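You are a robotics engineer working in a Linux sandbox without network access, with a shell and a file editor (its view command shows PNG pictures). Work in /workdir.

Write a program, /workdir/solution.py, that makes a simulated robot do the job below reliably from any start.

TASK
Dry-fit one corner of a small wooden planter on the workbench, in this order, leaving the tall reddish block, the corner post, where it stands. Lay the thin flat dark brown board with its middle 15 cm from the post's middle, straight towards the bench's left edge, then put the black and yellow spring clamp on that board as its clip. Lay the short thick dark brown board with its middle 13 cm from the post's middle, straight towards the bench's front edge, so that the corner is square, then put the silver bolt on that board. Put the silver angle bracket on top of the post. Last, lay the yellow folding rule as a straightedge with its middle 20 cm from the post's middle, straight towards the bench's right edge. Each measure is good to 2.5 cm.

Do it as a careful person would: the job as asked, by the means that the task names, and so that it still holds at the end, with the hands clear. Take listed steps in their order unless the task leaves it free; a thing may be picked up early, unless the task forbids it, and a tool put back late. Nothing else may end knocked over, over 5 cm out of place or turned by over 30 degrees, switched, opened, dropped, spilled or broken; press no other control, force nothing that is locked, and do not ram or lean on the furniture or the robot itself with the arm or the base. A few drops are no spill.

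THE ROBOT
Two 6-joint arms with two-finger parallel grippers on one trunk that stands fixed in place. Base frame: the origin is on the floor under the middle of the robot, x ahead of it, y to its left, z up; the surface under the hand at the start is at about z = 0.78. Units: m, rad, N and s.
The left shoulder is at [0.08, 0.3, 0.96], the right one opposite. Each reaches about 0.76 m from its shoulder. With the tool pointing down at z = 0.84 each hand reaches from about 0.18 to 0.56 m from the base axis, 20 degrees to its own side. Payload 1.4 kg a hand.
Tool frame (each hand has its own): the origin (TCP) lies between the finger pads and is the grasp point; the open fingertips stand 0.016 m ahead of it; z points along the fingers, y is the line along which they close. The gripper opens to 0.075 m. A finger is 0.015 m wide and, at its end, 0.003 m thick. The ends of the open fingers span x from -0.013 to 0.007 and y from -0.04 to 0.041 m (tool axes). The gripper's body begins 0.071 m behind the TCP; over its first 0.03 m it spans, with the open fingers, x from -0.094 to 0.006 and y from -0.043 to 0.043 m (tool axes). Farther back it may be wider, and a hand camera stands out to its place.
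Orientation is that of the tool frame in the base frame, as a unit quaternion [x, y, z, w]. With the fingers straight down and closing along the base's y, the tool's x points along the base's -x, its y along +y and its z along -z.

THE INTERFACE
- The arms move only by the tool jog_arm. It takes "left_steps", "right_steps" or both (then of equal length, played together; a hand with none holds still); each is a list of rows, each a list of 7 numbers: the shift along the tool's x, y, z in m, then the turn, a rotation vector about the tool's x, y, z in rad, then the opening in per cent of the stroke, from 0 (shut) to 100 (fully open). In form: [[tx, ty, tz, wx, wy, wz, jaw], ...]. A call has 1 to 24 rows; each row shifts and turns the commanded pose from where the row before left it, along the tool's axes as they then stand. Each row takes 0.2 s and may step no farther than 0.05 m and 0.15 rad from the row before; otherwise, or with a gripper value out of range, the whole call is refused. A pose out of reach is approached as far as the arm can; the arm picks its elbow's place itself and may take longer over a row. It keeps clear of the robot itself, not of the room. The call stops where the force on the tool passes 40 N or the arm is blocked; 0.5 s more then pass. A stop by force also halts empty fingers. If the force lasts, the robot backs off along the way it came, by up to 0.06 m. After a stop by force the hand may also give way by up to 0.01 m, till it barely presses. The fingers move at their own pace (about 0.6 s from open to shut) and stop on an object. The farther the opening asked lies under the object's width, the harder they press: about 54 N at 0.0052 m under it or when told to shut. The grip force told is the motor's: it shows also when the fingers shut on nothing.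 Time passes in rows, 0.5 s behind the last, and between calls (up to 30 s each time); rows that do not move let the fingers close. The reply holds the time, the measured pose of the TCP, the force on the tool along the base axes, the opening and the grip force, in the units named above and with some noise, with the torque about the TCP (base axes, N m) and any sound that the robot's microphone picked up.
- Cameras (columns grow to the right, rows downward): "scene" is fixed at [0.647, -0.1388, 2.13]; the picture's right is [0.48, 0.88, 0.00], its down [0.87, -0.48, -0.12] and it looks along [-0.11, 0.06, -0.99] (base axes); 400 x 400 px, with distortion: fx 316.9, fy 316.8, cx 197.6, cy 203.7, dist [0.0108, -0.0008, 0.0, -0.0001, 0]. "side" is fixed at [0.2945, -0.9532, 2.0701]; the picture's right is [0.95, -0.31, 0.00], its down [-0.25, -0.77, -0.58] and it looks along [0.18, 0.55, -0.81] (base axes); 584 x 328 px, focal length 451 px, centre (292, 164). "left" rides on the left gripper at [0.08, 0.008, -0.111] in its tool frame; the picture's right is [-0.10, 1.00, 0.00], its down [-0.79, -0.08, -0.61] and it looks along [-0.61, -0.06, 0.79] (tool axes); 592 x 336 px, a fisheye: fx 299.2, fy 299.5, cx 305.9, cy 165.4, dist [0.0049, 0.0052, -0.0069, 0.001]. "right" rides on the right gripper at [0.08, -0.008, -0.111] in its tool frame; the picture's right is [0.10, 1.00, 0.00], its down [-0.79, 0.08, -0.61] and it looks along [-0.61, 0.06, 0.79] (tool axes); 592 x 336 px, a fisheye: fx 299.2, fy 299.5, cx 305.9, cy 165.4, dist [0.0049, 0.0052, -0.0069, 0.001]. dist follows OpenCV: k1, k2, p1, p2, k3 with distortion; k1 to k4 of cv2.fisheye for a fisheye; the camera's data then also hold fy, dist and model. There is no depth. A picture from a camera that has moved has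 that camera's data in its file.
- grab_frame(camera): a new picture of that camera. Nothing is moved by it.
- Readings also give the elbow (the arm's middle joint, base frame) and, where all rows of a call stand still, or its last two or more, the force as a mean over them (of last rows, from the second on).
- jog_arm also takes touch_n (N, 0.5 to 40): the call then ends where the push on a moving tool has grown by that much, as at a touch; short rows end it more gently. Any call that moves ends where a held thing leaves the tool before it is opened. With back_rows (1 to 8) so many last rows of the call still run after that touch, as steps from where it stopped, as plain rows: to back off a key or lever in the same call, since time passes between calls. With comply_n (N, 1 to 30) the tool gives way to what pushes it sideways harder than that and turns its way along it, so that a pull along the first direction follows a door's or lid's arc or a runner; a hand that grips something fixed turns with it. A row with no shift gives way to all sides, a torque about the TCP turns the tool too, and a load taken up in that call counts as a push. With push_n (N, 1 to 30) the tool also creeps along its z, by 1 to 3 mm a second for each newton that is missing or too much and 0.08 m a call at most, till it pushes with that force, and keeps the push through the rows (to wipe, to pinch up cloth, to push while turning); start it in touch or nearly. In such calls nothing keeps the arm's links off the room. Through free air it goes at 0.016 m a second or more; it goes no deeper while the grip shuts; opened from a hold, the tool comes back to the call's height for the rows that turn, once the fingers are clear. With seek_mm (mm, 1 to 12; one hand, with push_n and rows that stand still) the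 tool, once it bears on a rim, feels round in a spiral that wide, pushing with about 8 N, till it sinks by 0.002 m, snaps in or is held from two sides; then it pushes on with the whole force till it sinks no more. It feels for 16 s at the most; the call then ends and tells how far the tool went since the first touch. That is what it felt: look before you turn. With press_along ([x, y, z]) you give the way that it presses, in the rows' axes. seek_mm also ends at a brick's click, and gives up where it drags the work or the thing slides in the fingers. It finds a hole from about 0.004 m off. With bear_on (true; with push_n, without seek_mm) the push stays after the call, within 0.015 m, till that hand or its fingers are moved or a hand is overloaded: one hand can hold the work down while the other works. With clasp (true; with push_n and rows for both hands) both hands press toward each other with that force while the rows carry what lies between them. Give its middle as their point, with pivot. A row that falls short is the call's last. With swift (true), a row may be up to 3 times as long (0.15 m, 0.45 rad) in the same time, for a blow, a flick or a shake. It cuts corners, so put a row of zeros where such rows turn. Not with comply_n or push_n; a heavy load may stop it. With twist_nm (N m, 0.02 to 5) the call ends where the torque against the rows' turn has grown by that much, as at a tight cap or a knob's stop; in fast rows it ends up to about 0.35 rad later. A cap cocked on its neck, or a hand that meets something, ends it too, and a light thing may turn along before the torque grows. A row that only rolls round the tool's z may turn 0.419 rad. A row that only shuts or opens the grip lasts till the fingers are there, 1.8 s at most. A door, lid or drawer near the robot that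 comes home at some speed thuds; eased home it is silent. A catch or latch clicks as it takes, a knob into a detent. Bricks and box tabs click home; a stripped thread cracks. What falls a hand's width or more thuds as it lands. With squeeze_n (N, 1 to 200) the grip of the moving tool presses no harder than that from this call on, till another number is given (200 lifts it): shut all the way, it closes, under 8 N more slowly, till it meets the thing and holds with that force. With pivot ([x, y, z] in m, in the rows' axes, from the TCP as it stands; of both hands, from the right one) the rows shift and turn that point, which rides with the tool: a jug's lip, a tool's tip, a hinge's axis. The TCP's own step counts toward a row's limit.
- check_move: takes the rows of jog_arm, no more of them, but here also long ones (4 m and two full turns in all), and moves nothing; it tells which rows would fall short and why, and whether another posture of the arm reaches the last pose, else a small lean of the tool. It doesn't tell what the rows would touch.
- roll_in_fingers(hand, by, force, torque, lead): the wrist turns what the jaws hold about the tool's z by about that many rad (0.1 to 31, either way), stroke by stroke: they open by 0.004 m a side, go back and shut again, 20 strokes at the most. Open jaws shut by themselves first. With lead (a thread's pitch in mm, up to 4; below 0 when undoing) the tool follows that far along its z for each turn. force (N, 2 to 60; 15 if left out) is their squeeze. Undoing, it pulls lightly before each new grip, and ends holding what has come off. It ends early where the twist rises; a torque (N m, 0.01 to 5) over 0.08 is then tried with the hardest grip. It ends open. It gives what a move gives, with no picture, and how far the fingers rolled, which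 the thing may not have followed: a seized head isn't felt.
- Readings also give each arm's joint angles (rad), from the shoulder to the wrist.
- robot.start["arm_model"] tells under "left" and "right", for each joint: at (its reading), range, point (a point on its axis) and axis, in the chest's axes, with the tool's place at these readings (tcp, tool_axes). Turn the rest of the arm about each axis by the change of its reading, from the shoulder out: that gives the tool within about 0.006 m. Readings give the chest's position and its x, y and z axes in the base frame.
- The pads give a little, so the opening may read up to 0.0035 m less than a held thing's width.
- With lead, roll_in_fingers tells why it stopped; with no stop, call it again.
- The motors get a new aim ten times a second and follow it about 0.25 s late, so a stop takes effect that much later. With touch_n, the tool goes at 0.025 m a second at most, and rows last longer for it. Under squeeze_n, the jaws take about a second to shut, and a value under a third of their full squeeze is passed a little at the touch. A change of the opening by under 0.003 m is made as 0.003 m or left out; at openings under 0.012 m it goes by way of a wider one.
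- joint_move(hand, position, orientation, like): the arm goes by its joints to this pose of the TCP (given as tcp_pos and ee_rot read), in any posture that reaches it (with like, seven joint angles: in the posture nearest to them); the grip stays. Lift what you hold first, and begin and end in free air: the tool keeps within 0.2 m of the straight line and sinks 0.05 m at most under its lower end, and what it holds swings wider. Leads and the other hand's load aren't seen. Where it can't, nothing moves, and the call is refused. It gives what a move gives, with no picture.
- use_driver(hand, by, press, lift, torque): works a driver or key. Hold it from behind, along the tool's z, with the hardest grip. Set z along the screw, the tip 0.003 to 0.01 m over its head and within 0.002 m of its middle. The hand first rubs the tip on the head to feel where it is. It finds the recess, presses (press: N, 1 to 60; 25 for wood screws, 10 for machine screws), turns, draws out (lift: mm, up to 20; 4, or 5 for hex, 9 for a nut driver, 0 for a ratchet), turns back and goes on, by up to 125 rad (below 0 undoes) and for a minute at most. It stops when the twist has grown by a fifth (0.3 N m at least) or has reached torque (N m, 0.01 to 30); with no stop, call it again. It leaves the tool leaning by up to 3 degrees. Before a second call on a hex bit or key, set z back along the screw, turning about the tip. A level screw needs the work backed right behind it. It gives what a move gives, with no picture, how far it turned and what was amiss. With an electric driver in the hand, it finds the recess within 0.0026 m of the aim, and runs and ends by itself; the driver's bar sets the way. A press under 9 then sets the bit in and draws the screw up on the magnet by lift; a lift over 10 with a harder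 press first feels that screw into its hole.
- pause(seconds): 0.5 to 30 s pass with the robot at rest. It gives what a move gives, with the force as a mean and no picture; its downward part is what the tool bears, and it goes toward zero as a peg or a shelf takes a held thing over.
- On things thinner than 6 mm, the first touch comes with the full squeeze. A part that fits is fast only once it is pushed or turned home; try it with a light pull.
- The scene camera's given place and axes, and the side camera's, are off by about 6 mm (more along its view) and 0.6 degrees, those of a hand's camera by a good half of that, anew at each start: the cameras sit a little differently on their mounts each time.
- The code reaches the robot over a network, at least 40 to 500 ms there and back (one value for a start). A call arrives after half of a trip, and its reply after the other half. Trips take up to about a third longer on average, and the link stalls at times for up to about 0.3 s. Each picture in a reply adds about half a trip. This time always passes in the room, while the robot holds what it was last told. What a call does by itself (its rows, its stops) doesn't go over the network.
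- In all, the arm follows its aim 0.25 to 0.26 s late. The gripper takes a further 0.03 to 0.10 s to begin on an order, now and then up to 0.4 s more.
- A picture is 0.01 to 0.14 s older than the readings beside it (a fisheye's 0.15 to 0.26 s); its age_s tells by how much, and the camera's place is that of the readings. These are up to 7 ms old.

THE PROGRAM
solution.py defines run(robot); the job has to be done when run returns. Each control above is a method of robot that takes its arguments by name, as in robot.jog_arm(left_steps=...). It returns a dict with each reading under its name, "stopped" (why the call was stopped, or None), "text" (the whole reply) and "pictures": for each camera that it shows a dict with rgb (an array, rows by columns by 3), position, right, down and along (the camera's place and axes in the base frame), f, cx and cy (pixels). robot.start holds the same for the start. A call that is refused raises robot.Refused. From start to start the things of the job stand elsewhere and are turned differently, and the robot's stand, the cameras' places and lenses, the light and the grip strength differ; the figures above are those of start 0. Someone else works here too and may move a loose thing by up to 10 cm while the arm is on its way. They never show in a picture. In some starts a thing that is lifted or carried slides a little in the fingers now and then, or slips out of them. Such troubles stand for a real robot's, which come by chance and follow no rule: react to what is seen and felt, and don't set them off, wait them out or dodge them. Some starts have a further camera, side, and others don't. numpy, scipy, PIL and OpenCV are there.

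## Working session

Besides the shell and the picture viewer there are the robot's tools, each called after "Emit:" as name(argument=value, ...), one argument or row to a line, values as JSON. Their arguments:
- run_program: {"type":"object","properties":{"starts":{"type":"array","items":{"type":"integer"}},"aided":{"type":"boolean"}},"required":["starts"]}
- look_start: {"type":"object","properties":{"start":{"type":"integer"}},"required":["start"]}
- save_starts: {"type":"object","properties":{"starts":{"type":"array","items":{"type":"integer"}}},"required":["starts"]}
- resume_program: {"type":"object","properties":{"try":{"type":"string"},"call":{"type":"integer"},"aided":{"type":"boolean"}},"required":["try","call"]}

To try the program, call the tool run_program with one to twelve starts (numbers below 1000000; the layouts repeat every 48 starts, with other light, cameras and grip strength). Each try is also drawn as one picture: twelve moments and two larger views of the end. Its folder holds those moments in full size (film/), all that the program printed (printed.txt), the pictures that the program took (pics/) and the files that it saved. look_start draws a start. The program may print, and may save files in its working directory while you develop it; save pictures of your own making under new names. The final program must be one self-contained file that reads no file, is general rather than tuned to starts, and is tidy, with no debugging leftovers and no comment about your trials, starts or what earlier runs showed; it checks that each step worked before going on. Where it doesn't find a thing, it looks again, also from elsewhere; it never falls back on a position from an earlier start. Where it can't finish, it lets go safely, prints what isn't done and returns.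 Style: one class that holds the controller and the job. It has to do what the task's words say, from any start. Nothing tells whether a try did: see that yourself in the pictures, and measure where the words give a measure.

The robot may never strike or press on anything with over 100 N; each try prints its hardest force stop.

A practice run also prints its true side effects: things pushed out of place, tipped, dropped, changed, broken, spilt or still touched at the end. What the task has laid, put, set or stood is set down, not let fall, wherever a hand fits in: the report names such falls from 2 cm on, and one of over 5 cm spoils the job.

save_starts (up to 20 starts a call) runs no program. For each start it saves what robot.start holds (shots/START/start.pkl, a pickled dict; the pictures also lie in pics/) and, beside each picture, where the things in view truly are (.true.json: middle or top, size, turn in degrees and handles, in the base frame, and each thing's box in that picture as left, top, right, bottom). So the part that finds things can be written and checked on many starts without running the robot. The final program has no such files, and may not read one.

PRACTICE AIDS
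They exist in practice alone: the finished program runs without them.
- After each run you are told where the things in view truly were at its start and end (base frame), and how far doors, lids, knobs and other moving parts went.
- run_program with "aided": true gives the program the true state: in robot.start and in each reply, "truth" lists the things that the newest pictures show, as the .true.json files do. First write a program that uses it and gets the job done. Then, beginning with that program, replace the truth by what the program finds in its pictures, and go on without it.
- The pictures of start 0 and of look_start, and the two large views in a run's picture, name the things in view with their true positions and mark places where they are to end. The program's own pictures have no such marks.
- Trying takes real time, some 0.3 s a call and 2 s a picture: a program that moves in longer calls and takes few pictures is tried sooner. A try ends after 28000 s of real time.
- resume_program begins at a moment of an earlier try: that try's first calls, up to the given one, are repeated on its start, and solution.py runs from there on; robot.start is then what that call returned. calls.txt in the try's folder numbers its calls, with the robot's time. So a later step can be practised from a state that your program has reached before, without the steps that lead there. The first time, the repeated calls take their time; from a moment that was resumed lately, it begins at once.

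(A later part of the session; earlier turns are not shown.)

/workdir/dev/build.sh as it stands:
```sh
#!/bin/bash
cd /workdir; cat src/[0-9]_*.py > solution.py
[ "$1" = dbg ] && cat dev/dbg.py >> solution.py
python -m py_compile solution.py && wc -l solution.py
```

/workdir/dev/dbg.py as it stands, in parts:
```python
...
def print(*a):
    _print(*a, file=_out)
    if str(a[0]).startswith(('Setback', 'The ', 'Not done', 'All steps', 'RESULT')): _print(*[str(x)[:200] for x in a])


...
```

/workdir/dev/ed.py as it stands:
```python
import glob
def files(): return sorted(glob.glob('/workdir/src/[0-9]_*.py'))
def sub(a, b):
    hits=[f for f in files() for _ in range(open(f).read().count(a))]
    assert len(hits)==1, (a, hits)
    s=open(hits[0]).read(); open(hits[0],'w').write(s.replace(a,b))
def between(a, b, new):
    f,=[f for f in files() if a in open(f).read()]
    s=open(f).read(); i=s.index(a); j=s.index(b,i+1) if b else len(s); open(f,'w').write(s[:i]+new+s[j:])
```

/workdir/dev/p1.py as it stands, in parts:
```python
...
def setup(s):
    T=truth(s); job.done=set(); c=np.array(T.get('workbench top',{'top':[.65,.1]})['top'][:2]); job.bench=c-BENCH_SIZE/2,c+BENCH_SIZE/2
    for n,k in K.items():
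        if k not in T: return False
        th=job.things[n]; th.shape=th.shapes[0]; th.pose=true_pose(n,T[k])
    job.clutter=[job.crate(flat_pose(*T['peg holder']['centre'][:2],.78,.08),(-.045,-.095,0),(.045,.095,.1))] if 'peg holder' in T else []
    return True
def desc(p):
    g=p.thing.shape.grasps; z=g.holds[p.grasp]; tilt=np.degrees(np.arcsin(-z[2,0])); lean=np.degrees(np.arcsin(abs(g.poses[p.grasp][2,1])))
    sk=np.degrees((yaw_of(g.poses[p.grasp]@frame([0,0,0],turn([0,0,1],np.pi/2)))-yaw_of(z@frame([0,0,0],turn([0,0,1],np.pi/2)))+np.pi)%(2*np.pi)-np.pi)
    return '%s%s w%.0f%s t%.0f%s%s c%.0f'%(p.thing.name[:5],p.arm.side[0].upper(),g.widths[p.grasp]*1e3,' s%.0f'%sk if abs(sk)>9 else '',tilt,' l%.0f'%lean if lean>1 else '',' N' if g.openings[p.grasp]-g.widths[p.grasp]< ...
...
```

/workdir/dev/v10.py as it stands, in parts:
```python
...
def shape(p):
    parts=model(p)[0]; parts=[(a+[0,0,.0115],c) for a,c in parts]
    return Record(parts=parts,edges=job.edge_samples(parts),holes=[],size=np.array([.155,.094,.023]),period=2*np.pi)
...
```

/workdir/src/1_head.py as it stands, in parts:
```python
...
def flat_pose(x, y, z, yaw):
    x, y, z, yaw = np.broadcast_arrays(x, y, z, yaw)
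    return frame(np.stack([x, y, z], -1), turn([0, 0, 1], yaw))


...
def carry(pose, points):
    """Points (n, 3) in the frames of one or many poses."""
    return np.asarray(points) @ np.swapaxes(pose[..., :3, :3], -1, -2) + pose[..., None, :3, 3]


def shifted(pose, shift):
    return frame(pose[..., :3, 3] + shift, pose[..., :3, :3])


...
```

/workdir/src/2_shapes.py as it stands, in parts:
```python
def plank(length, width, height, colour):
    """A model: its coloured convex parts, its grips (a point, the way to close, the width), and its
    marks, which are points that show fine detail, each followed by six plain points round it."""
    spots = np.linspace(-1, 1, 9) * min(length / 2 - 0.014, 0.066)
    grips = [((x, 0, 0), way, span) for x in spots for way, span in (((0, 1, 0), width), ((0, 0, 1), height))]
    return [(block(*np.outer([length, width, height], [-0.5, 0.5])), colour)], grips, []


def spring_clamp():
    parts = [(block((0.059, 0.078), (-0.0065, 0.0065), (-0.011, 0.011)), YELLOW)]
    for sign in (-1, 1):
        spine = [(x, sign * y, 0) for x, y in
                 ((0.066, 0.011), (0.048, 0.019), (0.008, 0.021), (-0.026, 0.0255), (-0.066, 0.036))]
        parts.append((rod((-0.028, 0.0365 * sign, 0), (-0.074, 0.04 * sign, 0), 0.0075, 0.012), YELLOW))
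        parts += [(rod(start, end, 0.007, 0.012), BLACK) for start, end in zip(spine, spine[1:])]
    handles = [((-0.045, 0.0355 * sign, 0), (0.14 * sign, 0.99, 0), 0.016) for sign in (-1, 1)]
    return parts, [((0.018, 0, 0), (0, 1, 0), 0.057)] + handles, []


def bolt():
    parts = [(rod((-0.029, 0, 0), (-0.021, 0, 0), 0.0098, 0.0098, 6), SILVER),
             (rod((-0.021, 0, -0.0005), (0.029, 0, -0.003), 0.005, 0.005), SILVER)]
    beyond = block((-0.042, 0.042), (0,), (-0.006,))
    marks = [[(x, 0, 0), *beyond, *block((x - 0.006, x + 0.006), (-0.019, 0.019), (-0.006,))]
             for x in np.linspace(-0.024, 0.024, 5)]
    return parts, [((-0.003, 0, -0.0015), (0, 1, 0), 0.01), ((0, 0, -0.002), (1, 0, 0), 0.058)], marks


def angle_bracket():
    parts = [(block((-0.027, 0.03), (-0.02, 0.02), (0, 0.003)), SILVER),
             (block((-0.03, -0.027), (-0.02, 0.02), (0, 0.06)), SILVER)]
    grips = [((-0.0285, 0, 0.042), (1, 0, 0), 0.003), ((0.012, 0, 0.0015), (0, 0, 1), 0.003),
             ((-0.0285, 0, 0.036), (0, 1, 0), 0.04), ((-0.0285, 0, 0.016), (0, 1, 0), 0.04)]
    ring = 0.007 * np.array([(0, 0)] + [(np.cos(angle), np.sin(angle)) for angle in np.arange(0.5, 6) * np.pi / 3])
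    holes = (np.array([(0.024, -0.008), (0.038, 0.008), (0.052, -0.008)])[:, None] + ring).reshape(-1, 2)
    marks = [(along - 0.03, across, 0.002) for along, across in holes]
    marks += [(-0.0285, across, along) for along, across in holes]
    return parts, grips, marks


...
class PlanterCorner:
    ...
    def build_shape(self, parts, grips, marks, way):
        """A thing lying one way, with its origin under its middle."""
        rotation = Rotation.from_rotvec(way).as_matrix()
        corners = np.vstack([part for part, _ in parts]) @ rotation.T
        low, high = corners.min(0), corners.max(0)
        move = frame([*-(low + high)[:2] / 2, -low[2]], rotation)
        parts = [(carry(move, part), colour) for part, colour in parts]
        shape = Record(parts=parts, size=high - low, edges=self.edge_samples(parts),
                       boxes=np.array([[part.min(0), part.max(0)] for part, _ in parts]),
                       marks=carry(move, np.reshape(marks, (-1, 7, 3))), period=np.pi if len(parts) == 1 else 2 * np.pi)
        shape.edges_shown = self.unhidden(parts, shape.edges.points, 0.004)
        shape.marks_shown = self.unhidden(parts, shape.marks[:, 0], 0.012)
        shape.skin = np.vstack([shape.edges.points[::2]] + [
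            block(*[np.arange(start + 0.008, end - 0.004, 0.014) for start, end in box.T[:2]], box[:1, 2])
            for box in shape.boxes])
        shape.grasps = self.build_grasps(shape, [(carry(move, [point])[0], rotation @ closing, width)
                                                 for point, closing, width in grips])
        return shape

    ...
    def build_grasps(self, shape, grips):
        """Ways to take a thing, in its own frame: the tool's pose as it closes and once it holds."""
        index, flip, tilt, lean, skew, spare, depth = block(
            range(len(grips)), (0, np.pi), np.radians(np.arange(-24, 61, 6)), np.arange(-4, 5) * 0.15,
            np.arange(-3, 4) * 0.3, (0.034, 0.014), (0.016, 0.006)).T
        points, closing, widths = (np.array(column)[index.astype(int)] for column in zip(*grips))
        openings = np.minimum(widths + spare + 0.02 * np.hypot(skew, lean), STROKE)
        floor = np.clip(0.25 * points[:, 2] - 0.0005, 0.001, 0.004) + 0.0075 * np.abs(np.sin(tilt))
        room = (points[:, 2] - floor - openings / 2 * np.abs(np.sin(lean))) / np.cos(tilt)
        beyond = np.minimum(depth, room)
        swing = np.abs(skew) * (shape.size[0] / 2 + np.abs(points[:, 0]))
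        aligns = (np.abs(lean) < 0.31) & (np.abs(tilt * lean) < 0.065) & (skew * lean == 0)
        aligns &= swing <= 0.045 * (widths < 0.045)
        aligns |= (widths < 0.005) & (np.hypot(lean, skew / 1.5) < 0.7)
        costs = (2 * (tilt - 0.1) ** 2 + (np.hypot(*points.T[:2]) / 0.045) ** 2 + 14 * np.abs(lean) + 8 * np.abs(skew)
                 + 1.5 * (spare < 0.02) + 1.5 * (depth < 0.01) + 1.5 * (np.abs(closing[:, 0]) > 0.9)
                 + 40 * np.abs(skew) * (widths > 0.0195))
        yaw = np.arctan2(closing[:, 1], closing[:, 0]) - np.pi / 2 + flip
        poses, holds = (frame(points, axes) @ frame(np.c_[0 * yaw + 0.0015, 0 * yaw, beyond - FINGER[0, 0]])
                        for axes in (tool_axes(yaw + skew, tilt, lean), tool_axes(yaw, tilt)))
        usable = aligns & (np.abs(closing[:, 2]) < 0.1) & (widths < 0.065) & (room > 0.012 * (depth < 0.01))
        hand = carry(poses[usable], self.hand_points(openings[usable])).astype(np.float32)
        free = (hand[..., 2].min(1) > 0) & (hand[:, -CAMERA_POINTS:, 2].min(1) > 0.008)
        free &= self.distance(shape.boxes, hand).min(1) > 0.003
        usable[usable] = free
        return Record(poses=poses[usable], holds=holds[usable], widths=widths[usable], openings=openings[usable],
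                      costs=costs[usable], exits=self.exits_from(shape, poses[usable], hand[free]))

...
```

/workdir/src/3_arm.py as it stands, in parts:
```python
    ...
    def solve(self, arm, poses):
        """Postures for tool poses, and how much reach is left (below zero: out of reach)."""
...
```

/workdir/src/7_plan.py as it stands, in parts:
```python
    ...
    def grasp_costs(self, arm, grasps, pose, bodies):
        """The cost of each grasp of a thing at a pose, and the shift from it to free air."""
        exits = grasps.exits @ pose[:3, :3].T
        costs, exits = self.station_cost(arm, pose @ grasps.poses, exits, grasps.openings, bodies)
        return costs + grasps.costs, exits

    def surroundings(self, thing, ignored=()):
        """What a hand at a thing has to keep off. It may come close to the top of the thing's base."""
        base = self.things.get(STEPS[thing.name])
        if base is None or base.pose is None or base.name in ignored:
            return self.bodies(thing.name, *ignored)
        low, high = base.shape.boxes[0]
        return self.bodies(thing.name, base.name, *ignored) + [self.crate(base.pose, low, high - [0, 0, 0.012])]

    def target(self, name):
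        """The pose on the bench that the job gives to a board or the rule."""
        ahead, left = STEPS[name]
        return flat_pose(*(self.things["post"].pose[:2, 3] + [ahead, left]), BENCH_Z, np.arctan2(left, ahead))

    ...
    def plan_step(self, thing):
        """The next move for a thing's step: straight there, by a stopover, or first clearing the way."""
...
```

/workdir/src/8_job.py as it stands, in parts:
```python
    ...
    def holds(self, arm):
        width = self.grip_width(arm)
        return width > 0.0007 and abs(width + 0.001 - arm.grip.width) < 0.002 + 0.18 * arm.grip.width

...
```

```bash
cd /workdir && mkdir -p bak4_drag && cp src/*.py bak4_drag/ && cp bak3/*.py src/ && dev/build.sh && cd dev && cat q9.py && OMP_NUM_THREADS=1 python q12.py; grep -n "PICK bracket" -B2 -A12 ../runs/029_start38/log.txt | head -50 | cut -c1-200
```

```text
1732 solution.py
# planner with nudges on synthetic far layouts
from p1 import *
from p6 import gaps
def make(seed):
    rng=np.random.default_rng(seed)
    while True:
        s=rng.choice([38,38,8,33,14,16,1,0,12,9,6,32])
        if not setup(s): continue
        far=rng.uniform(0,.75-job.things['post'].pose[0,3]) if s!=38 else 0
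        for n,th in job.things.items():
            d=rng.uniform(-.025,.025,2)*(1 if n not in SEATS else 1.6)+[far*(n in('post','bracket','bolt')),0]
            if n=='post': d[0]=min(d[0],.755-th.pose[0,3])
            if n in SEATS: d[0]=min(d[0],{'bracket':.76,'bolt':.72,'clamp':.62}[n]-th.pose[0,3])
            th.pose=flat_pose(*(th.pose[:2,3]+d),.78,rng.uniform(-3.2,3.2) if n in SEATS else yaw_of(th.pose))
        if gaps()>.012 and all(job.on_bench(t.pose[:3,3],.012) for t in job.things.values()): return s
def play():
    line=''
    for n in STEPS:
        th=job.things[n]
        for k in range(8):
            p=job.plan_step(th)
            if p is None:
                q=None if job.ease(th,th.pose) else job.plan_nudge(th)
                if q is None: return line+' | FAIL '+n+' at %.2f %.2f %.0f ease %.1f'%(*th.pose[:2,3],np.degrees(yaw_of(th.pose)),job.ease(th,th.pose))
                th.pose=q.goal; line+=' | NUDGE'; continue
            p.thing.pose=p.goal if p.goal[2,2]>.999 else flat_pose(*p.goal[:2,3],.91,yaw_of(p.goal)); line+=' | '+desc(p)+(' TIP' if p.goal[2,2]<.999 else '')
            if p.thing is th and (p.goal[2,3]>.79 or (not isinstance(STEPS[n],str) and len(p.goals.poses)==26)):
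                if p.goal[2,3]<.79:
                    d=job.target(n)[0,3]-p.goal[0,3]
                    if d>.02: line+=' push%.0f'%(d*100)
                    th.pose=job.target(n)
                break
            line+=' ASIDE'
        else: return line+' | FAIL loop '+n
        job.done.add(n)
    return line
if __name__=='__main__':
    if sys.argv[1]=='s':
        for s in map(int,sys.argv[2:]): setup(s); print(s,play(),flush=True)
    else:
      for seed in range(int(sys.argv[1]),int(sys.argv[2])):
        s=make(seed); head='%d(%d) post %.3f %.2f:'%(seed,s,*job.things['post'].pose[:2,3]); print(head,play(),flush=True)
0 0.042 [ 0.762 -0.058  0.822]
   mis<35 up<12: reach -13 yaw 30 tilt 60 roll -10 mis 32 up -9 low 10
   mis<45 up<12: reach -11 yaw 22 tilt 60 roll -10 mis 40 up -9 low 10
   mis<50 up<20: reach -9 yaw 26 tilt 60 roll -20 mis 34 up -17 low 10
   mis<55 up<30: reach -6 yaw 30 tilt 60 roll -35 mis 34 up -30 low 17
0.011 0.049 [ 0.758 -0.068  0.829]
   mis<35 up<12: reach 3 yaw 30 tilt 63 roll -10 mis 33 up -9 low 9
   mis<45 up<12: reach 5 yaw 22 tilt 63 roll -10 mis 40 up -9 low 9
   mis<50 up<20: reach 6 yaw 22 tilt 63 roll -20 mis 38 up -18 low 10
   mis<55 up<30: reach 9 yaw 26 tilt 63 roll -30 mis 36 up -26 low 13
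-0.011 0.049 [ 0.767 -0.048  0.829]
   mis<35 up<12: reach -14 yaw 34 tilt 63 roll -10 mis 29 up -9 low 9
   mis<45 up<12: reach -14 yaw 34 tilt 63 roll -10 mis 29 up -9 low 9
   mis<50 up<20: reach -11 yaw 34 tilt 63 roll -20 mis 28 up -18 low 10
   mis<55 up<30: reach -7 yaw 30 tilt 63 roll -30 mis 33 up -26 low 13
0.013 0.051 [ 0.757 -0.069  0.831]
   mis<35 up<12: reach 4 yaw 30 tilt 63 roll -10 mis 33 up -9 low 11
   mis<45 up<12: reach 6 yaw 22 tilt 63 roll -10 mis 40 up -9 low 11
   mis<50 up<20: reach 7 yaw 22 tilt 63 roll -20 mis 38 up -18 low 12
   mis<55 up<30: reach 10 yaw 26 tilt 63 roll -30 mis 36 up -26 low 15
283-[326 978s]    inspect bracket 1 0.98/1.00 (0 -2 1d)
284-[326 978s]    adopt bracket 0.98/1.00 (0 -2 1d)
285:[326 978s] PICK bracket right w3 open49 tilt54 slant34 cost28.4 at [ 0.739 -0.064  0.826] entry [-0.046 -0.032  0.05 ]
286-[329 986s]    look right reg [-1.2  1.4 -2.1] h84
287-[329 986s]    fit bracket 0.81/1.00 was (0 -2 1d) now (-1 -0 -0d)
288-[329 986s]    reconciled (-1 -0 -0d) tool [ 0.  -0.1 -0. ]
289-[330 988s]       glide [-0.1 -0.8 -3.2] F [ 6.  1. -2.] w49.0
290-[331 990s]       glide [-0.1  1.3 -1. ] F [ 6.  1. -2.] w49.0
291-[333 997s]       feel  [2.  1.5 3.5] F [-7. -3.  1.] w49.0
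292-[334 999s]       feel  [ 1.7 -1.4  1.9] F [ 6.  2. -0.] w49.0
293-[335 1000s]       fingers 0 -> 1.8 N 58.1 F [2. 1. 1.]
294-[336 1005s]       glide [ -3.7  -3.3 -11.1] F [ 8.  3. -2.] w1.8
295-[337 1006s]       glide [ 0.9 -0.1  1.3] F [-2. -1. -3.] w1.8
296-[337 1006s] PUT bracket [ 0.59 -0.    0.78] yaw90 exit [0.    0.    0.059]
297-[340 1011s]    look right reg [-0.4 -2.  -2.1] h83
--
308-[351 1034s]    rival bracket 0.39 (1 -8 176d)
309-[351 1034s] survey thin *(3 -3 2d) post*(3 4 -1d) thick*(2 -2 0d) rule*(2 1 0d) clamp*(5 -2 1d) brack*(1 -3 -2d) bolt*(6 -0 174d)
310:[351 1034s] PICK bracket left w3 open37 tilt60 slant0 cost8.3 at [ 0.587 -0.028  0.826] entry [0.    0.    0.051]
311-[355 1052s]    look left reg [ 1.2  1.9 -1.5] h84
312-[355 1052s]    fit bracket 0.36/0.24 was (1 -3 -2d) now (-3 -3 -2d)
313-[356 1055s]       glide [ 0.5  0.6 -0.7] F [ 1. -2.  1.] w37.1
314-[357 1058s]       feel  [-2.1 -0.1 -2.1] F [-2.  3.  2.] w37.1
315-[358 1059s]       fingers 0 -> 1.8 N 57.8 F [-2.  3.  2.]
316-[359 1061s]       glide [-0.2  0.6 -5.2] F [ 6. -7. -3.] w1.8
317-[359 1061s] PUT bracket [0.733 0.132 0.91 ] yaw69 exit [-0.035  0.013  0.035]
318-[362 1066s]    look left reg [-0.7 -1.1 -3.2] h207
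319-[363 1068s]       glide [-0.2 -0.9 -3.6] F [ 8. -3.  0.] w1.8
320-[364 1069s]       glide [-0.5  0.7 -4.3] F [-4.  2. -4.] w1.8
321-[365 1071s]       glide [-2.8 -1.2 -0.8] F [12. -2.  2.] w1.8
322-[366 1072s]       glide [-1.6  1.7 -9.1] F [-3.  2. -2.] w1.8/workdir/dev/q12.py:12: RuntimeWarning: invalid value encountered in arccos
  low=hand[:,-8:,2].min(1)-.78; n=th.pose[:3,0]; mis=np.degrees(np.arccos(np.abs(axes[:,:,1]@n))); up=np.degrees(np.arcsin(axes[:,2,1]))
```

```bash
cd /workdir && cat dev/p1.py; cat dev/build.sh; sed -n 208,260p src/7_plan.py
```

```text
from rp import *
from truth import truth
import time
t0=time.time(); job=PlanterCorner(Fake(pickle.load(open('/workdir/shots/0/start.pkl','rb'))))
if sys.argv[1:2]==['0']: print(time.time()-t0,job.arms['left'].limits.round(2).tolist())
K={'post':'cherry block','thin board':'thin','thick board':'thick','rule':'folding rule','clamp':'spring clamp','bracket':'angle bracket','bolt':'bolt'}
def setup(s):
    T=truth(s); job.done=set(); c=np.array(T.get('workbench top',{'top':[.65,.1]})['top'][:2]); job.bench=c-BENCH_SIZE/2,c+BENCH_SIZE/2
    for n,k in K.items():
        if k not in T: return False
        th=job.things[n]; th.shape=th.shapes[0]; th.pose=true_pose(n,T[k])
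    job.clutter=[job.crate(flat_pose(*T['peg holder']['centre'][:2],.78,.08),(-.045,-.095,0),(.045,.095,.1))] if 'peg holder' in T else []
    return True
def desc(p):
    g=p.thing.shape.grasps; z=g.holds[p.grasp]; tilt=np.degrees(np.arcsin(-z[2,0])); lean=np.degrees(np.arcsin(abs(g.poses[p.grasp][2,1])))
    sk=np.degrees((yaw_of(g.poses[p.grasp]@frame([0,0,0],turn([0,0,1],np.pi/2)))-yaw_of(z@frame([0,0,0],turn([0,0,1],np.pi/2)))+np.pi)%(2*np.pi)-np.pi)
    return '%s%s w%.0f%s t%.0f%s%s c%.0f'%(p.thing.name[:5],p.arm.side[0].upper(),g.widths[p.grasp]*1e3,' s%.0f'%sk if abs(sk)>9 else '',tilt,' l%.0f'%lean if lean>1 else '',' N' if g.openings[p.grasp]-g.widths[p.grasp]<.0145 else '',p.cost)
if __name__=='__main__':
  for s in map(int,sys.argv[1:]):
    if not setup(s): print(s,'incomplete'); continue
    line='%2d post %.2f %.2f:'%(s,*job.things['post'].pose[:2,3]); t0=time.time()
    for n in STEPS:
        th=job.things[n]
        for k in range(5):
            p=job.plan_step(th)
            if p is None: line+=' | FAIL '+n; break
            p.thing.pose=p.goal; line+=' | '+desc(p)+(' TIP' if p.goal[2,2]<.999 else '')
            if p.thing is th and (p.goal[2,3]>.79 or (not isinstance(STEPS[n],str) and len(p.goals.poses)==26)):
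                if p.goal[2,3]<.79:
                    d=job.target(n)[0,3]-p.goal[0,3]
                    if d>.02: line+=' push%.0f'%(d*100); th.pose=job.target(n)
                break
            line+=' ASIDE'
        job.done.add(n)
    print(line,'%.0fs'%(time.time()-t0),flush=True)
#!/bin/bash
cd /workdir; cat src/[0-9]_*.py > solution.py
[ "$1" = dbg ] && cat dev/dbg.py >> solution.py
python -m py_compile solution.py && wc -l solution.py
    def remoteness(self, pose):
        """How far a pose is from the nearer shoulder."""
        return min(np.linalg.norm(pose[:2, 3] - arm.points[0, :2]) for arm in self.arms.values())

    def slides(self, thing, bodies):
        """The harmless ways to slide a thing with a fingertip: its contact, its travel and the thing's new pose."""
        skin = carry(thing.pose, thing.shape.skin[thing.shape.skin[:, 2] > 0.008] * [1, 1, 0])
        inertia = (thing.shape.size[:2] ** 2).sum() / 12
        for axes, share in product(turn([0, 0, 1], np.arange(16) * np.pi / 8), (-0.6, 0, 0.6)):
            along, across = ((skin - skin.mean(0)) @ axes[:, :2]).T
            met = np.abs(across - share * np.abs(across).max()) < 0.008
            if not met.any():
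                continue
            step, poses = 0.01 * axes[:, 0], [thing.pose]
            contact = skin.mean(0) + axes[:, :2] @ [along[met].min(), across[met].mean()]
            while len(poses) < 10 and abs(change_between(thing.pose, poses[-1])[5]) < 0.7:
                lever = contact + (len(poses) - 1) * step - poses[-1][:3, 3]
                spin = np.cross(lever, step) / (inertia + lever @ lever)
                poses.append(displaced(poses[-1], np.r_[step - np.cross(spin, lever), spin]))
            poses = np.array(poses)
            gaps = self.clearance(carry(poses, thing.shape.skin), bodies)
            free = gaps > np.minimum(gaps[0] + 0.001 * np.arange(len(poses)), 0.02) - 0.003
            room = np.cumprod(free & self.on_bench(poses[:, :3, 3], 0.04)).sum() - 1
            for count in {room, min(room, 4)} if room > 2 else ():
                yield contact, (count - 1) * step, poses[count]

    def plan_nudge(self, thing):
        """A push with the fingertips that takes a thing to where the hands get at it best, or None."""
        yaw, tilt, roll = np.radians(block(np.arange(-75, 76, 15), (10, 30, 45, 57, 68), np.arange(-120, 121, 30))).T
        tools = frame([0, 0, 0], tool_axes(yaw, tilt) @ turn([0, 0, 1], roll))
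        tips = carry(tools, self.fingertips(NUDGE_OPENING))
        tools = shifted(tools, np.c_[-tips[..., :2].mean(1), 0.005 - tips[..., 2].min(1)])
        tools = tools[carry(tools, self.hand_points(NUDGE_OPENING))[..., 2].min(1) > 0.003]
        exits = np.stack([np.tile([0, 0, 0.06], (len(tools), 1)), 0.07 * unit([0, 0, 0.3] - tools[:, :3, 2])], 1)
        openings, others, plans = np.full(len(tools), NUDGE_OPENING), self.bodies(thing.name), []
        for (contact, way, goal), lead, arm in product(self.slides(thing, others), (0.022, 0.035), self.arms.values()):
            starts, travel = shifted(tools, contact - lead * unit(way)), way + lead * unit(way)
            costs, entries = self.station_cost(arm, starts, exits, openings, self.bodies())
            for share in (1, 0.67, 0.33):
                on = np.isfinite(costs)
                further = shifted(starts[on], share * travel)
                costs[on] = costs[on].clip(self.station_cost(arm, further, entries[on, None], openings[on], others)[0])
            best = costs.argmin()
            if np.isinf(costs[best]):
                continue
            ease, outward = self.ease(thing, goal), self.remoteness(goal) - self.remoteness(thing.pose)
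            if ease or outward < 0:
                plans.append(Record(arm=arm, start=starts[best], entry=entries[best], travel=travel, goal=goal,
                                    cost=costs[best] - 4 * np.log(ease + 1e-4) + 150 * outward))
        return min(plans, key=lambda plan: plan.cost, default=None)
```

```bash
cd /workdir && PYTHONPATH=dev python - <<'E'
from ed import *
sub('''    """A model: its coloured convex parts, its grips (a point, the way to close, the width), and its
    marks, which are points that show fine detail, each followed by six plain points round it."""''',
'''    """A model: its coloured convex parts, its grips (a point, the way to close, the width, a cost), and
    its marks, which are points that show fine detail, each followed by six plain points round it."""''')
sub("grips = [((x, 0, 0), way, span) for x in spots","grips = [((x, 0, 0), way, span, 0) for x in spots")
sub("(0.14 * sign, 0.99, 0), 0.016) for sign","(0.14 * sign, 0.99, 0), 0.016, 0) for sign")
sub("[((0.018, 0, 0), (0, 1, 0), 0.057)] + handles","[((0.018, 0, 0), (0, 1, 0), 0.057, 0)] + handles")
sub("[((-0.003, 0, -0.0015), (0, 1, 0), 0.01), ((0, 0, -0.002), (1, 0, 0), 0.058)], marks","[((-0.003, 0, -0.0015), (0, 1, 0), 0.01, 0), ((0, 0, -0.002), (1, 0, 0), 0.058, 0)], marks")
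sub('''    grips = [((-0.0285, 0, 0.042), (1, 0, 0), 0.003), ((0.012, 0, 0.0015), (0, 0, 1), 0.003),
             ((-0.0285, 0, 0.036), (0, 1, 0), 0.04), ((-0.0285, 0, 0.016), (0, 1, 0), 0.04)]
''','''    grips = [((-0.0285, 0, along), (0, 1, 0), 0.04, 0) for along in (0.036, 0.016)]
    for across, along, cost in ((0, 0.042, 0), (-0.014, 0.052, 12), (0.014, 0.052, 12)):
        grips += [((-0.0285, across, along), (1, 0, 0), 0.003, cost),
                  ((along - 0.03, across, 0.0015), (0, 0, 1), 0.003, cost)]
''')
sub('''        shape.grasps = self.build_grasps(shape, [(carry(move, [point])[0], rotation @ closing, width)
                                                 for point, closing, width in grips])''',
'''        shape.grasps = self.build_grasps(shape, [(carry(move, [point])[0], rotation @ closing, *rest)
                                                 for point, closing, *rest in grips])''')
sub("np.radians(np.arange(-24, 61, 6))","np.radians([*range(-24, 61, 6), 64])")
sub("points, closing, widths = (np.array(column)","points, closing, widths, costs = (np.array(column)")
sub('''        costs = (2 * (tilt - 0.1) ** 2 + (np.hypot(*points.T[:2]) / 0.045) ** 2 + 14 * np.abs(lean) + 8 * np.abs(skew)
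                 + 1.5 * (spare < 0.02) + 1.5 * (depth < 0.01) + 1.5 * (np.abs(closing[:, 0]) > 0.9)
                 + 40 * np.abs(skew) * (widths > 0.0195))''',
'''        costs = (costs + 2 * (tilt - 0.1) ** 2 + (np.hypot(*points.T[:2]) / 0.045) ** 2 + 14 * np.abs(lean)
                 + np.abs(skew) * (8 + 40 * (widths > 0.0195)) + 1.5 * (spare < 0.02) + 1.5 * (depth < 0.01)
                 + 1.5 * (np.abs(closing[:, 0]) > 0.9))''')
E
dev/build.sh; cat > dev/q14.py <<'E'
from q9 import *
print(job.arms['right'].limits.round(2).tolist(), [len(s.grasps.costs) for s in job.things['bracket'].shapes], time.time()-t0)
for d in ((0,0),(.004,.003),(.008,.004),(.012,.004)):
    setup(38)
    for n in ('thin board','thick board'): job.things[n].pose=job.target(n); job.done.add(n)
    job.things['clamp'].pose=flat_pose(.741,.275,.80,0); job.things['bolt'].pose=flat_pose(.611,.125,.82,0); job.done|={'clamp','bolt'}
    th=job.things['bracket']; th.pose=shifted(th.pose,[*d,0]); g=th.shape.grasps; arm=job.arms['right']
    r=job.solve(arm,th.pose@g.poses)[1]; c,e=job.grasp_costs(arm,g,th.pose,job.surroundings(th))
    t1=time.time(); p=job.plan_step(th)
    print(d,'max reach %.1f'%(r.max()*1e3),'n ok',np.isfinite(c).sum(),p and (desc(p),'reach %.1f'%(r[p.grasp]*1e3),g.holds[p.grasp][:3,3].round(3),p.goal[:3,3].round(3)),'%.1fs'%(time.time()-t1))
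E
cd dev; OMP_NUM_THREADS=1 python q14.py
```

```text
1734 solution.py
[[-2.58, 3.02], [-1.54, 2.06], [0.03, 3.05], [-1.54, 1.54], [0.03, 3.11], [-2.06, 2.06]] [14380, 13266, 12654, 12654, 954] 13.797889947891235
(0, 0) max reach 9.7 n ok 7 ('brackR w3 s-42 t64 l4 c39', 'reach 9.7', array([-0.029,  0.024,  0.055]), array([ 0.59, -0.  ,  0.78])) 0.8s
(0.004, 0.003) max reach 5.0 n ok 2 ('brackR w3 s-42 t64 l4 c40', 'reach 5.0', array([-0.029,  0.024,  0.055]), array([ 0.59, -0.  ,  0.78])) 0.7s
(0.008, 0.004) max reach 0.9 n ok 0 None 0.6s
(0.012, 0.004) max reach -2.9 n ok 0 None 0.6s
```

```bash
cd /workdir; cat dev/p13.py; wc -w /tmp/fallen_fail.txt; cd dev; (OMP_NUM_THREADS=1 timeout 560 python p13.py $(cat /tmp/fallen_fail.txt) > /tmp/p13_new.txt 2>&1 &) ; OMP_NUM_THREADS=1 /usr/bin/time -v timeout 560 python q9.py s 38 0 1 2 3 4 5 6 7 8 9 10 11 12 13 14 15 16 17 18 19 20 2>&1 | egrep "^[0-9]|Maximum res|Elapsed" | cut -c1-260
```

```text
from p12 import *
for seed in map(int,sys.argv[1:]):
    th=fallen(seed); line='%d %s'%(seed,where(th)); rng=np.random.default_rng(seed)
    if job.plan_step(th): print(line,"GRASP"); continue
    for k in range(5):
        t0=time.time(); p=job.plan_nudge(th)
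        if p is None: line+=' NO NUDGE'; break
        line+=' | %s %.0fcm dir%.0f turn%.0f c%.0f %.0fs'%(p.arm.side[0],np.linalg.norm(p.travel)*100,np.degrees(np.arctan2(p.travel[1],p.travel[0])),np.degrees(change_between(th.pose,p.goal)[5]),p.cost,time.time()-t0)
        for _ in range(50):
            th.pose=displaced(p.goal,np.r_[rng.normal(0,.008,2),0,0,0,rng.normal(0,.4 if th.name in SEATS else .1)])
            if job.clearance(carry(th.pose,th.shape.skin)[None],job.bodies(th.name))[0]>.001: break
        if job.plan_step(th): line+=' OK'; break
    else: line+=' STUCK'
    print(line,flush=True)
22 /tmp/fallen_fail.txt
```

```bash
cd /workdir/dev; sleep 200; cat /tmp/p13_new.txt | cut -c1-200; pgrep -f p13.py
```

```text
8 brack S1 (0.58 0.04 -112) rel(-0.04 -0.08) gap2 GRASP
9 brack S4 (0.65 -0.02 121) rel(0.10 -0.08) gap25 | r 11cm dir90 turn1 c35 4s NO NUDGE
36 clamp S0 (0.62 0.16 -101) rel(0.07 0.16) gap8 | l 6cm dir-68 turn-0 c23 2s NO NUDGE
42 brack S3 (0.67 -0.04 -149) rel(0.10 -0.03) gap19 NO NUDGE
57 brack S3 (0.64 -0.03 -39) rel(0.11 0.03) gap23 GRASP
72 brack S4 (0.67 -0.39 79) rel(0.08 -0.35) gap60 | r 9cm dir-135 turn1 c-17 7s OK
82 brack S4 (0.69 0.03 -34) rel(0.07 -0.10) gap10 NO NUDGE
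88 brack S3 (0.70 -0.11 171) rel(0.11 0.02) gap47 NO NUDGE
90 brack S2 (0.63 -0.00 177) rel(0.09 -0.00) gap16 GRASP
95 thin  S1 (0.71 0.19 78) rel(0.05 0.15) gap16 | l 11cm dir68 turn-36 c8 3s OK
112 brack S4 (0.65 -0.04 -101) rel(0.08 -0.01) gap15 NO NUDGE
122 brack S4 (0.64 -0.12 118) rel(0.09 -0.09) gap22 | r 7cm dir68 turn-50 c3 4s OK
136 brack S3 (0.74 0.03 113) rel(0.11 0.02) gap55 NO NUDGE
143 thin  S0 (0.67 0.27 53) rel(-0.00 0.16) gap6 | l 10cm dir180 turn-42 c-12 2s OK
155 bolt S0 (0.54 -0.01 -55) rel(-0.06 -0.06) gap8 NO NUDGE
160 brack S3 (0.64 -0.04 -29) rel(0.11 0.02) gap31 GRASP
161 brack S2 (0.72 0.05 14) rel(0.09 0.04) gap12 NO NUDGE
169 brack S2 (0.72 0.05 -110) rel(0.11 0.02) gap52 NO NUDGE
186 brack S2 (0.74 0.06 40) rel(0.10 0.04) gap17 NO NUDGE
197 rule S1 (0.68 -0.19 -74) rel(0.00 -0.29) gap60 | r 11cm dir-158 turn5 c-28 10s OK
233 brack S0 (0.71 0.02 -129) rel(0.14 0.03) gap60 GRASP
234 brack S3 (0.80 0.02 43) rel(0.14 -0.03) gap57 NO NUDGE
```

```bash
cd /workdir/dev; OMP_NUM_THREADS=1 timeout 560 python q9.py s 38 0 1 2 3 4 5 6 7 8 9 10 11 12 13 14 15 16 17 18 19 20 2>&1 | cut -c1-260
```

```text
38  | clampL w16 t12 c6 ASIDE | thin L w60 t-0 c8 push20 | clampL w57 t48 c4 | thickR w50 t24 c4 ASIDE | thickL w50 t36 c2 | boltL w58 t42 c7 | brackR w3 s-42 t64 l4 c39 ASIDE | brackL w3 t60 c8 | ruleR w17 t18 c10 push23
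0  | thin L w60 t-12 c11 push7 | clampL w57 t36 c4 | thickR w50 t12 c3 ASIDE | thickL w50 t30 c2 | boltR w10 t30 c3 | brackR w40 t54 N c14 | ruleR w17 t-0 c6 push10
1  | clampL w16 t18 c6 ASIDE | thin L w60 t-0 c7 push10 | clampL w57 t42 c3 | thickR w50 t18 c3 ASIDE | thickL w50 t24 c1 | boltR w10 t36 c4 | brackL w40 t54 c4 | ruleR w17 t6 c7 push15
2  | clampL w57 t30 c4 ASIDE | thin L w60 t-12 c3 | clampL w57 t24 c3 | thickR w50 t12 c3 ASIDE | thickL w50 t24 c2 | boltR w58 t30 c4 | brackR w40 t30 c3 | ruleR w17 t-0 c2
3  | clampL w57 t18 c3 ASIDE | thin L w60 t-18 c3 | clampL w57 t24 c2 | thickR w50 t48 c8 ASIDE | thickL w50 t18 c2 | boltR w10 t18 c3 | brackR w3 t48 c5 | ruleR w17 t-12 c3
4  | clampL w57 t18 c3 ASIDE | thin L w60 t-12 c6 push5 | clampL w57 t24 c2 | thickR w50 t18 c3 ASIDE | thickL w50 t24 c1 | boltR w10 t30 c3 | brackR w40 t48 c3 | ruleR w17 t6 c6 push8
5  | thin L w60 t-12 c6 | clampL w57 t24 c2 | thickR w50 t36 c5 ASIDE | thickL w50 t24 c2 | boltR w10 t30 c3 | brackR w40 t54 c8 | ruleR w17 t-12 c3
6  | clampL w57 t12 c2 ASIDE | thin L w60 t-18 c4 | clampL w57 t24 c2 | thickR w50 t18 c5 ASIDE | thickL w50 t24 c2 | boltR w10 t48 c4 | brackR w3 t48 c4 | ruleR w17 t-0 l9 c5
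7  | thin L w60 t-6 c9 push7 | clampL w16 t30 c4 | thickR w50 t12 c4 ASIDE | thickR w50 t18 c2 | boltR w10 t12 c2 | brackR w40 t36 c3 | ruleR w17 t-0 c6 push7
8  | clampL w57 t36 c5 ASIDE | thin L w60 t-6 c8 push16 | clampL w16 t42 c4 | thickR w50 t12 c4 ASIDE | thickL w50 t42 c2 | boltR w10 t36 c4 | brackR w3 t60 c11 | ruleR w17 t-0 c7 push17
9  | clampL w57 t48 c5 ASIDE | thin L w60 t-6 c9 push14 | clampL w57 t30 c2 | thickR w50 t6 c3 ASIDE | thickL w50 t30 c1 | boltR w58 t42 c5 | brackR w3 t54 c5 | ruleR w17 t-18 c4
10  | clampL w57 t18 c3 ASIDE | thin L w60 t-12 c3 | clampL w57 t30 c3 | thickR w50 t-0 c4 ASIDE | thickR w50 t12 c2 | boltR w10 t18 c3 | brackR w40 t42 c4 | ruleR w17 t-0 c2
11  | clampR w16 t30 c5 ASIDE | thin L w60 t-0 c7 | clampL w57 t18 c3 | thickR w50 t6 c4 ASIDE | thickR w50 t12 c2 | boltR w10 t12 c2 | brackR w40 t24 c2 | ruleR w17 t-0 c2
12  | clampL w57 t24 c3 ASIDE | thin L w60 t6 c7 push10 | clampL w57 t30 c3 | thickR w50 t24 c4 ASIDE | thickL w50 t24 c2 | boltR w10 t36 c3 | brackR w3 t54 c7 | ruleR w17 t6 c6 push13
13  | clampL w57 t24 c4 ASIDE | thin L w60 t-12 c3 | clampL w57 t18 c2 | thickR w50 t12 c3 ASIDE | thickL w50 t24 c1 | boltR w10 t18 c2 | brackR w40 t36 c3 | ruleR w17 t-6 c2
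14  | clampL w57 t30 c4 ASIDE | thin L w60 t-12 c8 push11 | clampL w57 t42 c3 | thickR w50 t6 c5 ASIDE | thickR w50 t24 c2 | boltR w10 t24 c3 | brackR w40 t54 c4 | ruleR w17 t-0 c6 push11
15  | clampL w57 t12 c4 ASIDE | thin L w60 t-12 c2 | clampL w57 t18 c2 | thickR w50 t12 c3 ASIDE | thickL w50 t24 c1 | boltR w10 t24 c3 | brackR w40 t42 c3 | ruleR w17 t-12 c2
16  | clampL w57 t18 c3 ASIDE | thin L w60 t6 c7 push12 | clampL w57 t36 c3 | thickR w50 t12 c3 ASIDE | thickL w50 t24 c2 | boltR w10 t36 c3 | brackL w40 t54 c6 | ruleR w17 t-6 c7 push11
17  | clampL w57 t6 c3 ASIDE | thin L w60 t-12 c2 | clampL w57 t12 c2 | thickR w50 t-18 c6 | boltR w10 t30 c4 | brackR w3 s17 t42 c11 | ruleR w17 t6 c2
18  | clampL w57 t24 c3 ASIDE | thin L w60 t-6 c9 push5 | clampL w57 t30 c3 | thickR w50 t-0 c3 ASIDE | thickR w50 t18 c2 | boltR w58 t6 c6 | brackR w3 t60 c7 | ruleR w17 t-6 c5
19  | clampL w57 t18 c3 ASIDE | thin L w60 t-12 c3 | clampL w57 t18 c2 | thickR w50 t6 c4 ASIDE | thickL w50 t24 c1 | boltR w10 t18 c2 | brackR w3 t42 c4 | ruleR w17 t-0 c2
20  | clampL w16 t6 c5 ASIDE | thin L w60 t-12 c3 | clampL w57 t24 c2 | thickR w50 t12 c5 ASIDE | thickL w50 t24 c2 | boltR w10 t12 c3 | brackR w40 t42 c2 | ruleR w17 t-6 c2
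```

```bash
cd /workdir && mkdir -p bak5 && cp src/*.py bak5/ && dev/build.sh dbg
```

```text
1850 solution.py
```

Emit:
run_program(
  starts=[38,86,134,182],
  aided=true,
)

```text
start 38: the program ran to its end; ended at 841 s after 336 calls; force stops 0; side effects: none; picture: runs/031_start38/film.png
truly, at the start (base frame, m): walnut offcut middle [0.421, 0.263, 0.79], turned -90.0 degrees; workbench top top [0.71, 0.16, 0.78], turned -90.0 degrees; spring clamp middle [0.51, 0.183, 0.792], turned -97.0 degrees; walnut offcut middle [0.451, 0.02, 0.8], turned 0.0 degrees; bolt middle [0.556, -0.09, 0.789], turned 22.0 degrees; angle bracket middle [0.736, -0.046, 0.81], turned 156.0 degrees; cherry block middle [0.741, 0.125, 0.845], turned -90.0 degrees; folding rule middle [0.57, -0.279, 0.797], turned -90.0 degrees; left bench drawer middle [0.575, 0.422, 0.645], slid to 0.0 (shut 0.0, open 0.36); right bench drawer middle [0.575, -0.103, 0.645], slid to 0.0 (shut 0.0, open 0.36); wood screw middle [0.75, 0.402, 0.809], turned -48.0 degrees; peg holder middle [0.744, 0.47, 0.826], turned -85.0 degrees; pencil middle [0.801, -0.38, 0.784], turned -90.0 degrees; wood screw middle [0.738, 0.538, 0.809], turned -85.0 degrees
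truly, at the end (base frame, m): walnut offcut middle [0.741, 0.279, 0.79], turned -91.0 degrees; workbench top top [0.71, 0.16, 0.78], turned -90.0 degrees; spring clamp middle [0.746, 0.267, 0.812], turned -176.0 degrees; walnut offcut middle [0.614, 0.124, 0.8], turned 0.0 degrees; bolt middle [0.609, 0.128, 0.829], turned -1.0 degrees; angle bracket middle [0.735, 0.126, 0.94], turned 69.0 degrees; cherry block middle [0.741, 0.125, 0.845], turned -90.0 degrees; folding rule middle [0.743, -0.072, 0.797], turned 90.0 degrees
truly, parts that move: left bench drawer slides from 0 (shut) to 360 (open) mm: 0 at the start, 0 to 0 on the way, 0 at the end; right bench drawer slides from 0 (shut) to 360 (open) mm: 0 at the start, 0 to 0 on the way, 0 at the end; clamp pad slides from -18 (shut) to 120 (open) mm: -0 at the start, -0 to -0 on the way, -0 at the end; clamp screw turns from 0 (shut) to 360 (open) degrees: -0 at the start, -0 to -0 on the way, -0 at the end; light switch turns from -25 (shut) to 25 (open) degrees: 25 at the start, 25 to 25 on the way, 25 at the end
The clamp isn't where it seemed to be.
The clamp isn't where it seemed to be.
All steps are done and measured.
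RESULT post 0 | thin  0,4,-1d,h20 clamp 5,-12,z22 thick 3,-1,0d,h40 bolt -5,4,z29 brack -6,1,z95 rule 2,3,0d,h34

start 86: the program ran to its end; ended at 601 s after 266 calls; force stops 0; side effects: none; picture: runs/031_start86/film.png
truly, at the start (base frame, m): walnut offcut middle [0.421, 0.263, 0.79], turned -90.0 degrees; workbench top top [0.71, 0.16, 0.78], turned -90.0 degrees; spring clamp middle [0.51, 0.183, 0.792], turned -97.0 degrees; walnut offcut middle [0.451, 0.02, 0.8], turned 0.0 degrees; bolt middle [0.556, -0.09, 0.789], turned 22.0 degrees; angle bracket middle [0.736, -0.046, 0.81], turned 156.0 degrees; cherry block middle [0.741, 0.125, 0.845], turned -90.0 degrees; folding rule middle [0.57, -0.279, 0.797], turned -90.0 degrees; left bench drawer middle [0.575, 0.422, 0.645], slid to 0.0 (shut 0.0, open 0.36); right bench drawer middle [0.575, -0.103, 0.645], slid to 0.0 (shut 0.0, open 0.36); wood screw middle [0.75, 0.402, 0.809], turned -48.0 degrees; peg holder middle [0.744, 0.47, 0.826], turned -85.0 degrees; wood screw middle [0.738, 0.538, 0.809], turned -85.0 degrees; pencil middle [0.801, -0.38, 0.784], turned -90.0 degrees
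truly, at the end (base frame, m): walnut offcut middle [0.74, 0.277, 0.79], turned -91.0 degrees; workbench top top [0.71, 0.16, 0.78], turned -90.0 degrees; spring clamp middle [0.74, 0.267, 0.812], turned 180.0 degrees; walnut offcut middle [0.613, 0.127, 0.8], turned 0.0 degrees; bolt middle [0.617, 0.131, 0.829], turned 28.0 degrees; angle bracket middle [0.733, 0.131, 0.94], turned 70.0 degrees; cherry block middle [0.741, 0.125, 0.845], turned -90.0 degrees; folding rule middle [0.74, -0.075, 0.797], turned 89.0 degrees
truly, parts that move: left bench drawer slides from 0 (shut) to 360 (open) mm: 0 at the start, 0 to 0 on the way, 0 at the end; right bench drawer slides from 0 (shut) to 360 (open) mm: 0 at the start, 0 to 0 on the way, 0 at the end; clamp pad slides from -18 (shut) to 120 (open) mm: -0 at the start, -0 to -0 on the way, -0 at the end; clamp screw turns from 0 (shut) to 360 (open) degrees: -0 at the start, -0 to -0 on the way, -0 at the end; light switch turns from -25 (shut) to 25 (open) degrees: 25 at the start, 25 to 25 on the way, 25 at the end
All steps are done and measured.
RESULT post 0 | thin  -1,2,-1d,h20 clamp 0,-10,z22 thick 2,2,0d,h40 bolt 4,4,z29 brack -8,6,z95 rule -1,0,-1d,h34

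start 134: the program ran to its end; ended at 767 s after 335 calls; force stops 0; side effects: none; picture: runs/031_start134/film.png
truly, at the start (base frame, m): walnut offcut middle [0.421, 0.263, 0.79], turned -90.0 degrees; workbench top top [0.71, 0.16, 0.78], turned -90.0 degrees; spring clamp middle [0.51, 0.183, 0.792], turned -97.0 degrees; walnut offcut middle [0.451, 0.02, 0.8], turned 0.0 degrees; bolt middle [0.556, -0.09, 0.789], turned 22.0 degrees; angle bracket middle [0.736, -0.046, 0.81], turned 156.0 degrees; cherry block middle [0.741, 0.125, 0.845], turned -90.0 degrees; folding rule middle [0.57, -0.279, 0.797], turned -90.0 degrees; left bench drawer middle [0.575, 0.422, 0.645], slid to 0.0 (shut 0.0, open 0.36); right bench drawer middle [0.575, -0.103, 0.645], slid to 0.0 (shut 0.0, open 0.36); wood screw middle [0.75, 0.402, 0.809], turned -48.0 degrees; peg holder middle [0.744, 0.47, 0.826], turned -85.0 degrees; wood screw middle [0.738, 0.538, 0.809], turned -85.0 degrees; pencil middle [0.801, -0.38, 0.784], turned -90.0 degrees
truly, at the end (base frame, m): walnut offcut middle [0.74, 0.28, 0.79], turned -90.0 degrees; workbench top top [0.71, 0.16, 0.78], turned -90.0 degrees; spring clamp middle [0.739, 0.266, 0.812], turned -179.0 degrees; walnut offcut middle [0.61, 0.128, 0.8], turned 0.0 degrees; bolt middle [0.612, 0.128, 0.829], turned -2.0 degrees; angle bracket middle [0.733, 0.13, 0.94], turned 70.0 degrees; cherry block middle [0.741, 0.125, 0.845], turned -90.0 degrees; folding rule middle [0.744, -0.075, 0.797], turned 90.0 degrees
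truly, parts that move: left bench drawer slides from 0 (shut) to 360 (open) mm: 0 at the start, 0 to 0 on the way, 0 at the end; right bench drawer slides from 0 (shut) to 360 (open) mm: 0 at the start, 0 to 0 on the way, 0 at the end; clamp pad slides from -18 (shut) to 120 (open) mm: -0 at the start, -0 to -0 on the way, -0 at the end; clamp screw turns from 0 (shut) to 360 (open) degrees: -0 at the start, -0 to -0 on the way, -0 at the end; light switch turns from -25 (shut) to 25 (open) degrees: 25 at the start, 25 to 25 on the way, 25 at the end
Setback: the fingers didn't get hold of the bolt
The bolt isn't where it seemed to be.
The bracket is nudged at call 216
All steps are done and measured.
RESULT post 0 | thin  -1,5,0d,h20 clamp -1,-14,z22 thick -1,3,0d,h40 bolt 2,0,z29 brack -8,5,z95 rule 3,0,0d,h34

start 182: the program ran to its end; ended at 738 s after 297 calls; force stops 0; side effects: none; picture: runs/031_start182/film.png
truly, at the start (base frame, m): walnut offcut middle [0.421, 0.263, 0.79], turned -90.0 degrees; workbench top top [0.71, 0.16, 0.78], turned -90.0 degrees; spring clamp middle [0.51, 0.183, 0.792], turned -97.0 degrees; walnut offcut middle [0.451, 0.02, 0.8], turned 0.0 degrees; bolt middle [0.556, -0.09, 0.789], turned 22.0 degrees; angle bracket middle [0.736, -0.046, 0.81], turned 156.0 degrees; cherry block middle [0.741, 0.125, 0.845], turned -90.0 degrees; folding rule middle [0.57, -0.279, 0.797], turned -90.0 degrees; left bench drawer middle [0.575, 0.422, 0.645], slid to 0.0 (shut 0.0, open 0.36); right bench drawer middle [0.575, -0.103, 0.645], slid to 0.0 (shut 0.0, open 0.36); wood screw middle [0.75, 0.402, 0.809], turned -48.0 degrees; peg holder middle [0.744, 0.47, 0.826], turned -85.0 degrees; wood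 screw middle [0.738, 0.538, 0.809], turned -85.0 degrees; pencil middle [0.801, -0.38, 0.784], turned -90.0 degrees
truly, at the end (base frame, m): walnut offcut middle [0.74, 0.278, 0.79], turned -91.0 degrees; workbench top top [0.71, 0.16, 0.78], turned -90.0 degrees; spring clamp middle [0.74, 0.268, 0.812], turned -180.0 degrees; walnut offcut middle [0.61, 0.128, 0.8], turned 180.0 degrees; bolt middle [0.556, -0.09, 0.789], turned 22.0 degrees; angle bracket middle [0.736, -0.046, 0.81], turned 156.0 degrees; cherry block middle [0.741, 0.125, 0.845], turned -90.0 degrees; folding rule middle [0.57, -0.279, 0.797], turned -90.0 degrees
truly, parts that move: left bench drawer slides from 0 (shut) to 360 (open) mm: 0 at the start, 0 to 0 on the way, 0 at the end; right bench drawer slides from 0 (shut) to 360 (open) mm: 0 at the start, 0 to 0 on the way, 0 at the end
Setback: the fingers didn't get hold of the bolt
Setback: the bolt isn't before the fingers
Setback: the bolt isn't before the fingers
Setback: the bolt isn't before the fingers
Setback: the bolt isn't before the fingers
Setback: the bolt isn't before the fingers
Setback: the bolt isn't before the fingers
Setback: the bolt isn't before the fingers
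Setback: the bolt isn't before the fingers
Setback: the bolt isn't before the fingers
Setback: the bolt isn't before the fingers
Setback: the bolt isn't before the fingers
Not done: bolt, bracket, rule.
RESULT post 0 | thin  -1,3,-1d,h20 clamp 0,-10,z22 thick -1,3,0d,h40 bolt -54,-218,z-11 brack -5,-171,z-35 rule -171,-204,0d,h34
```

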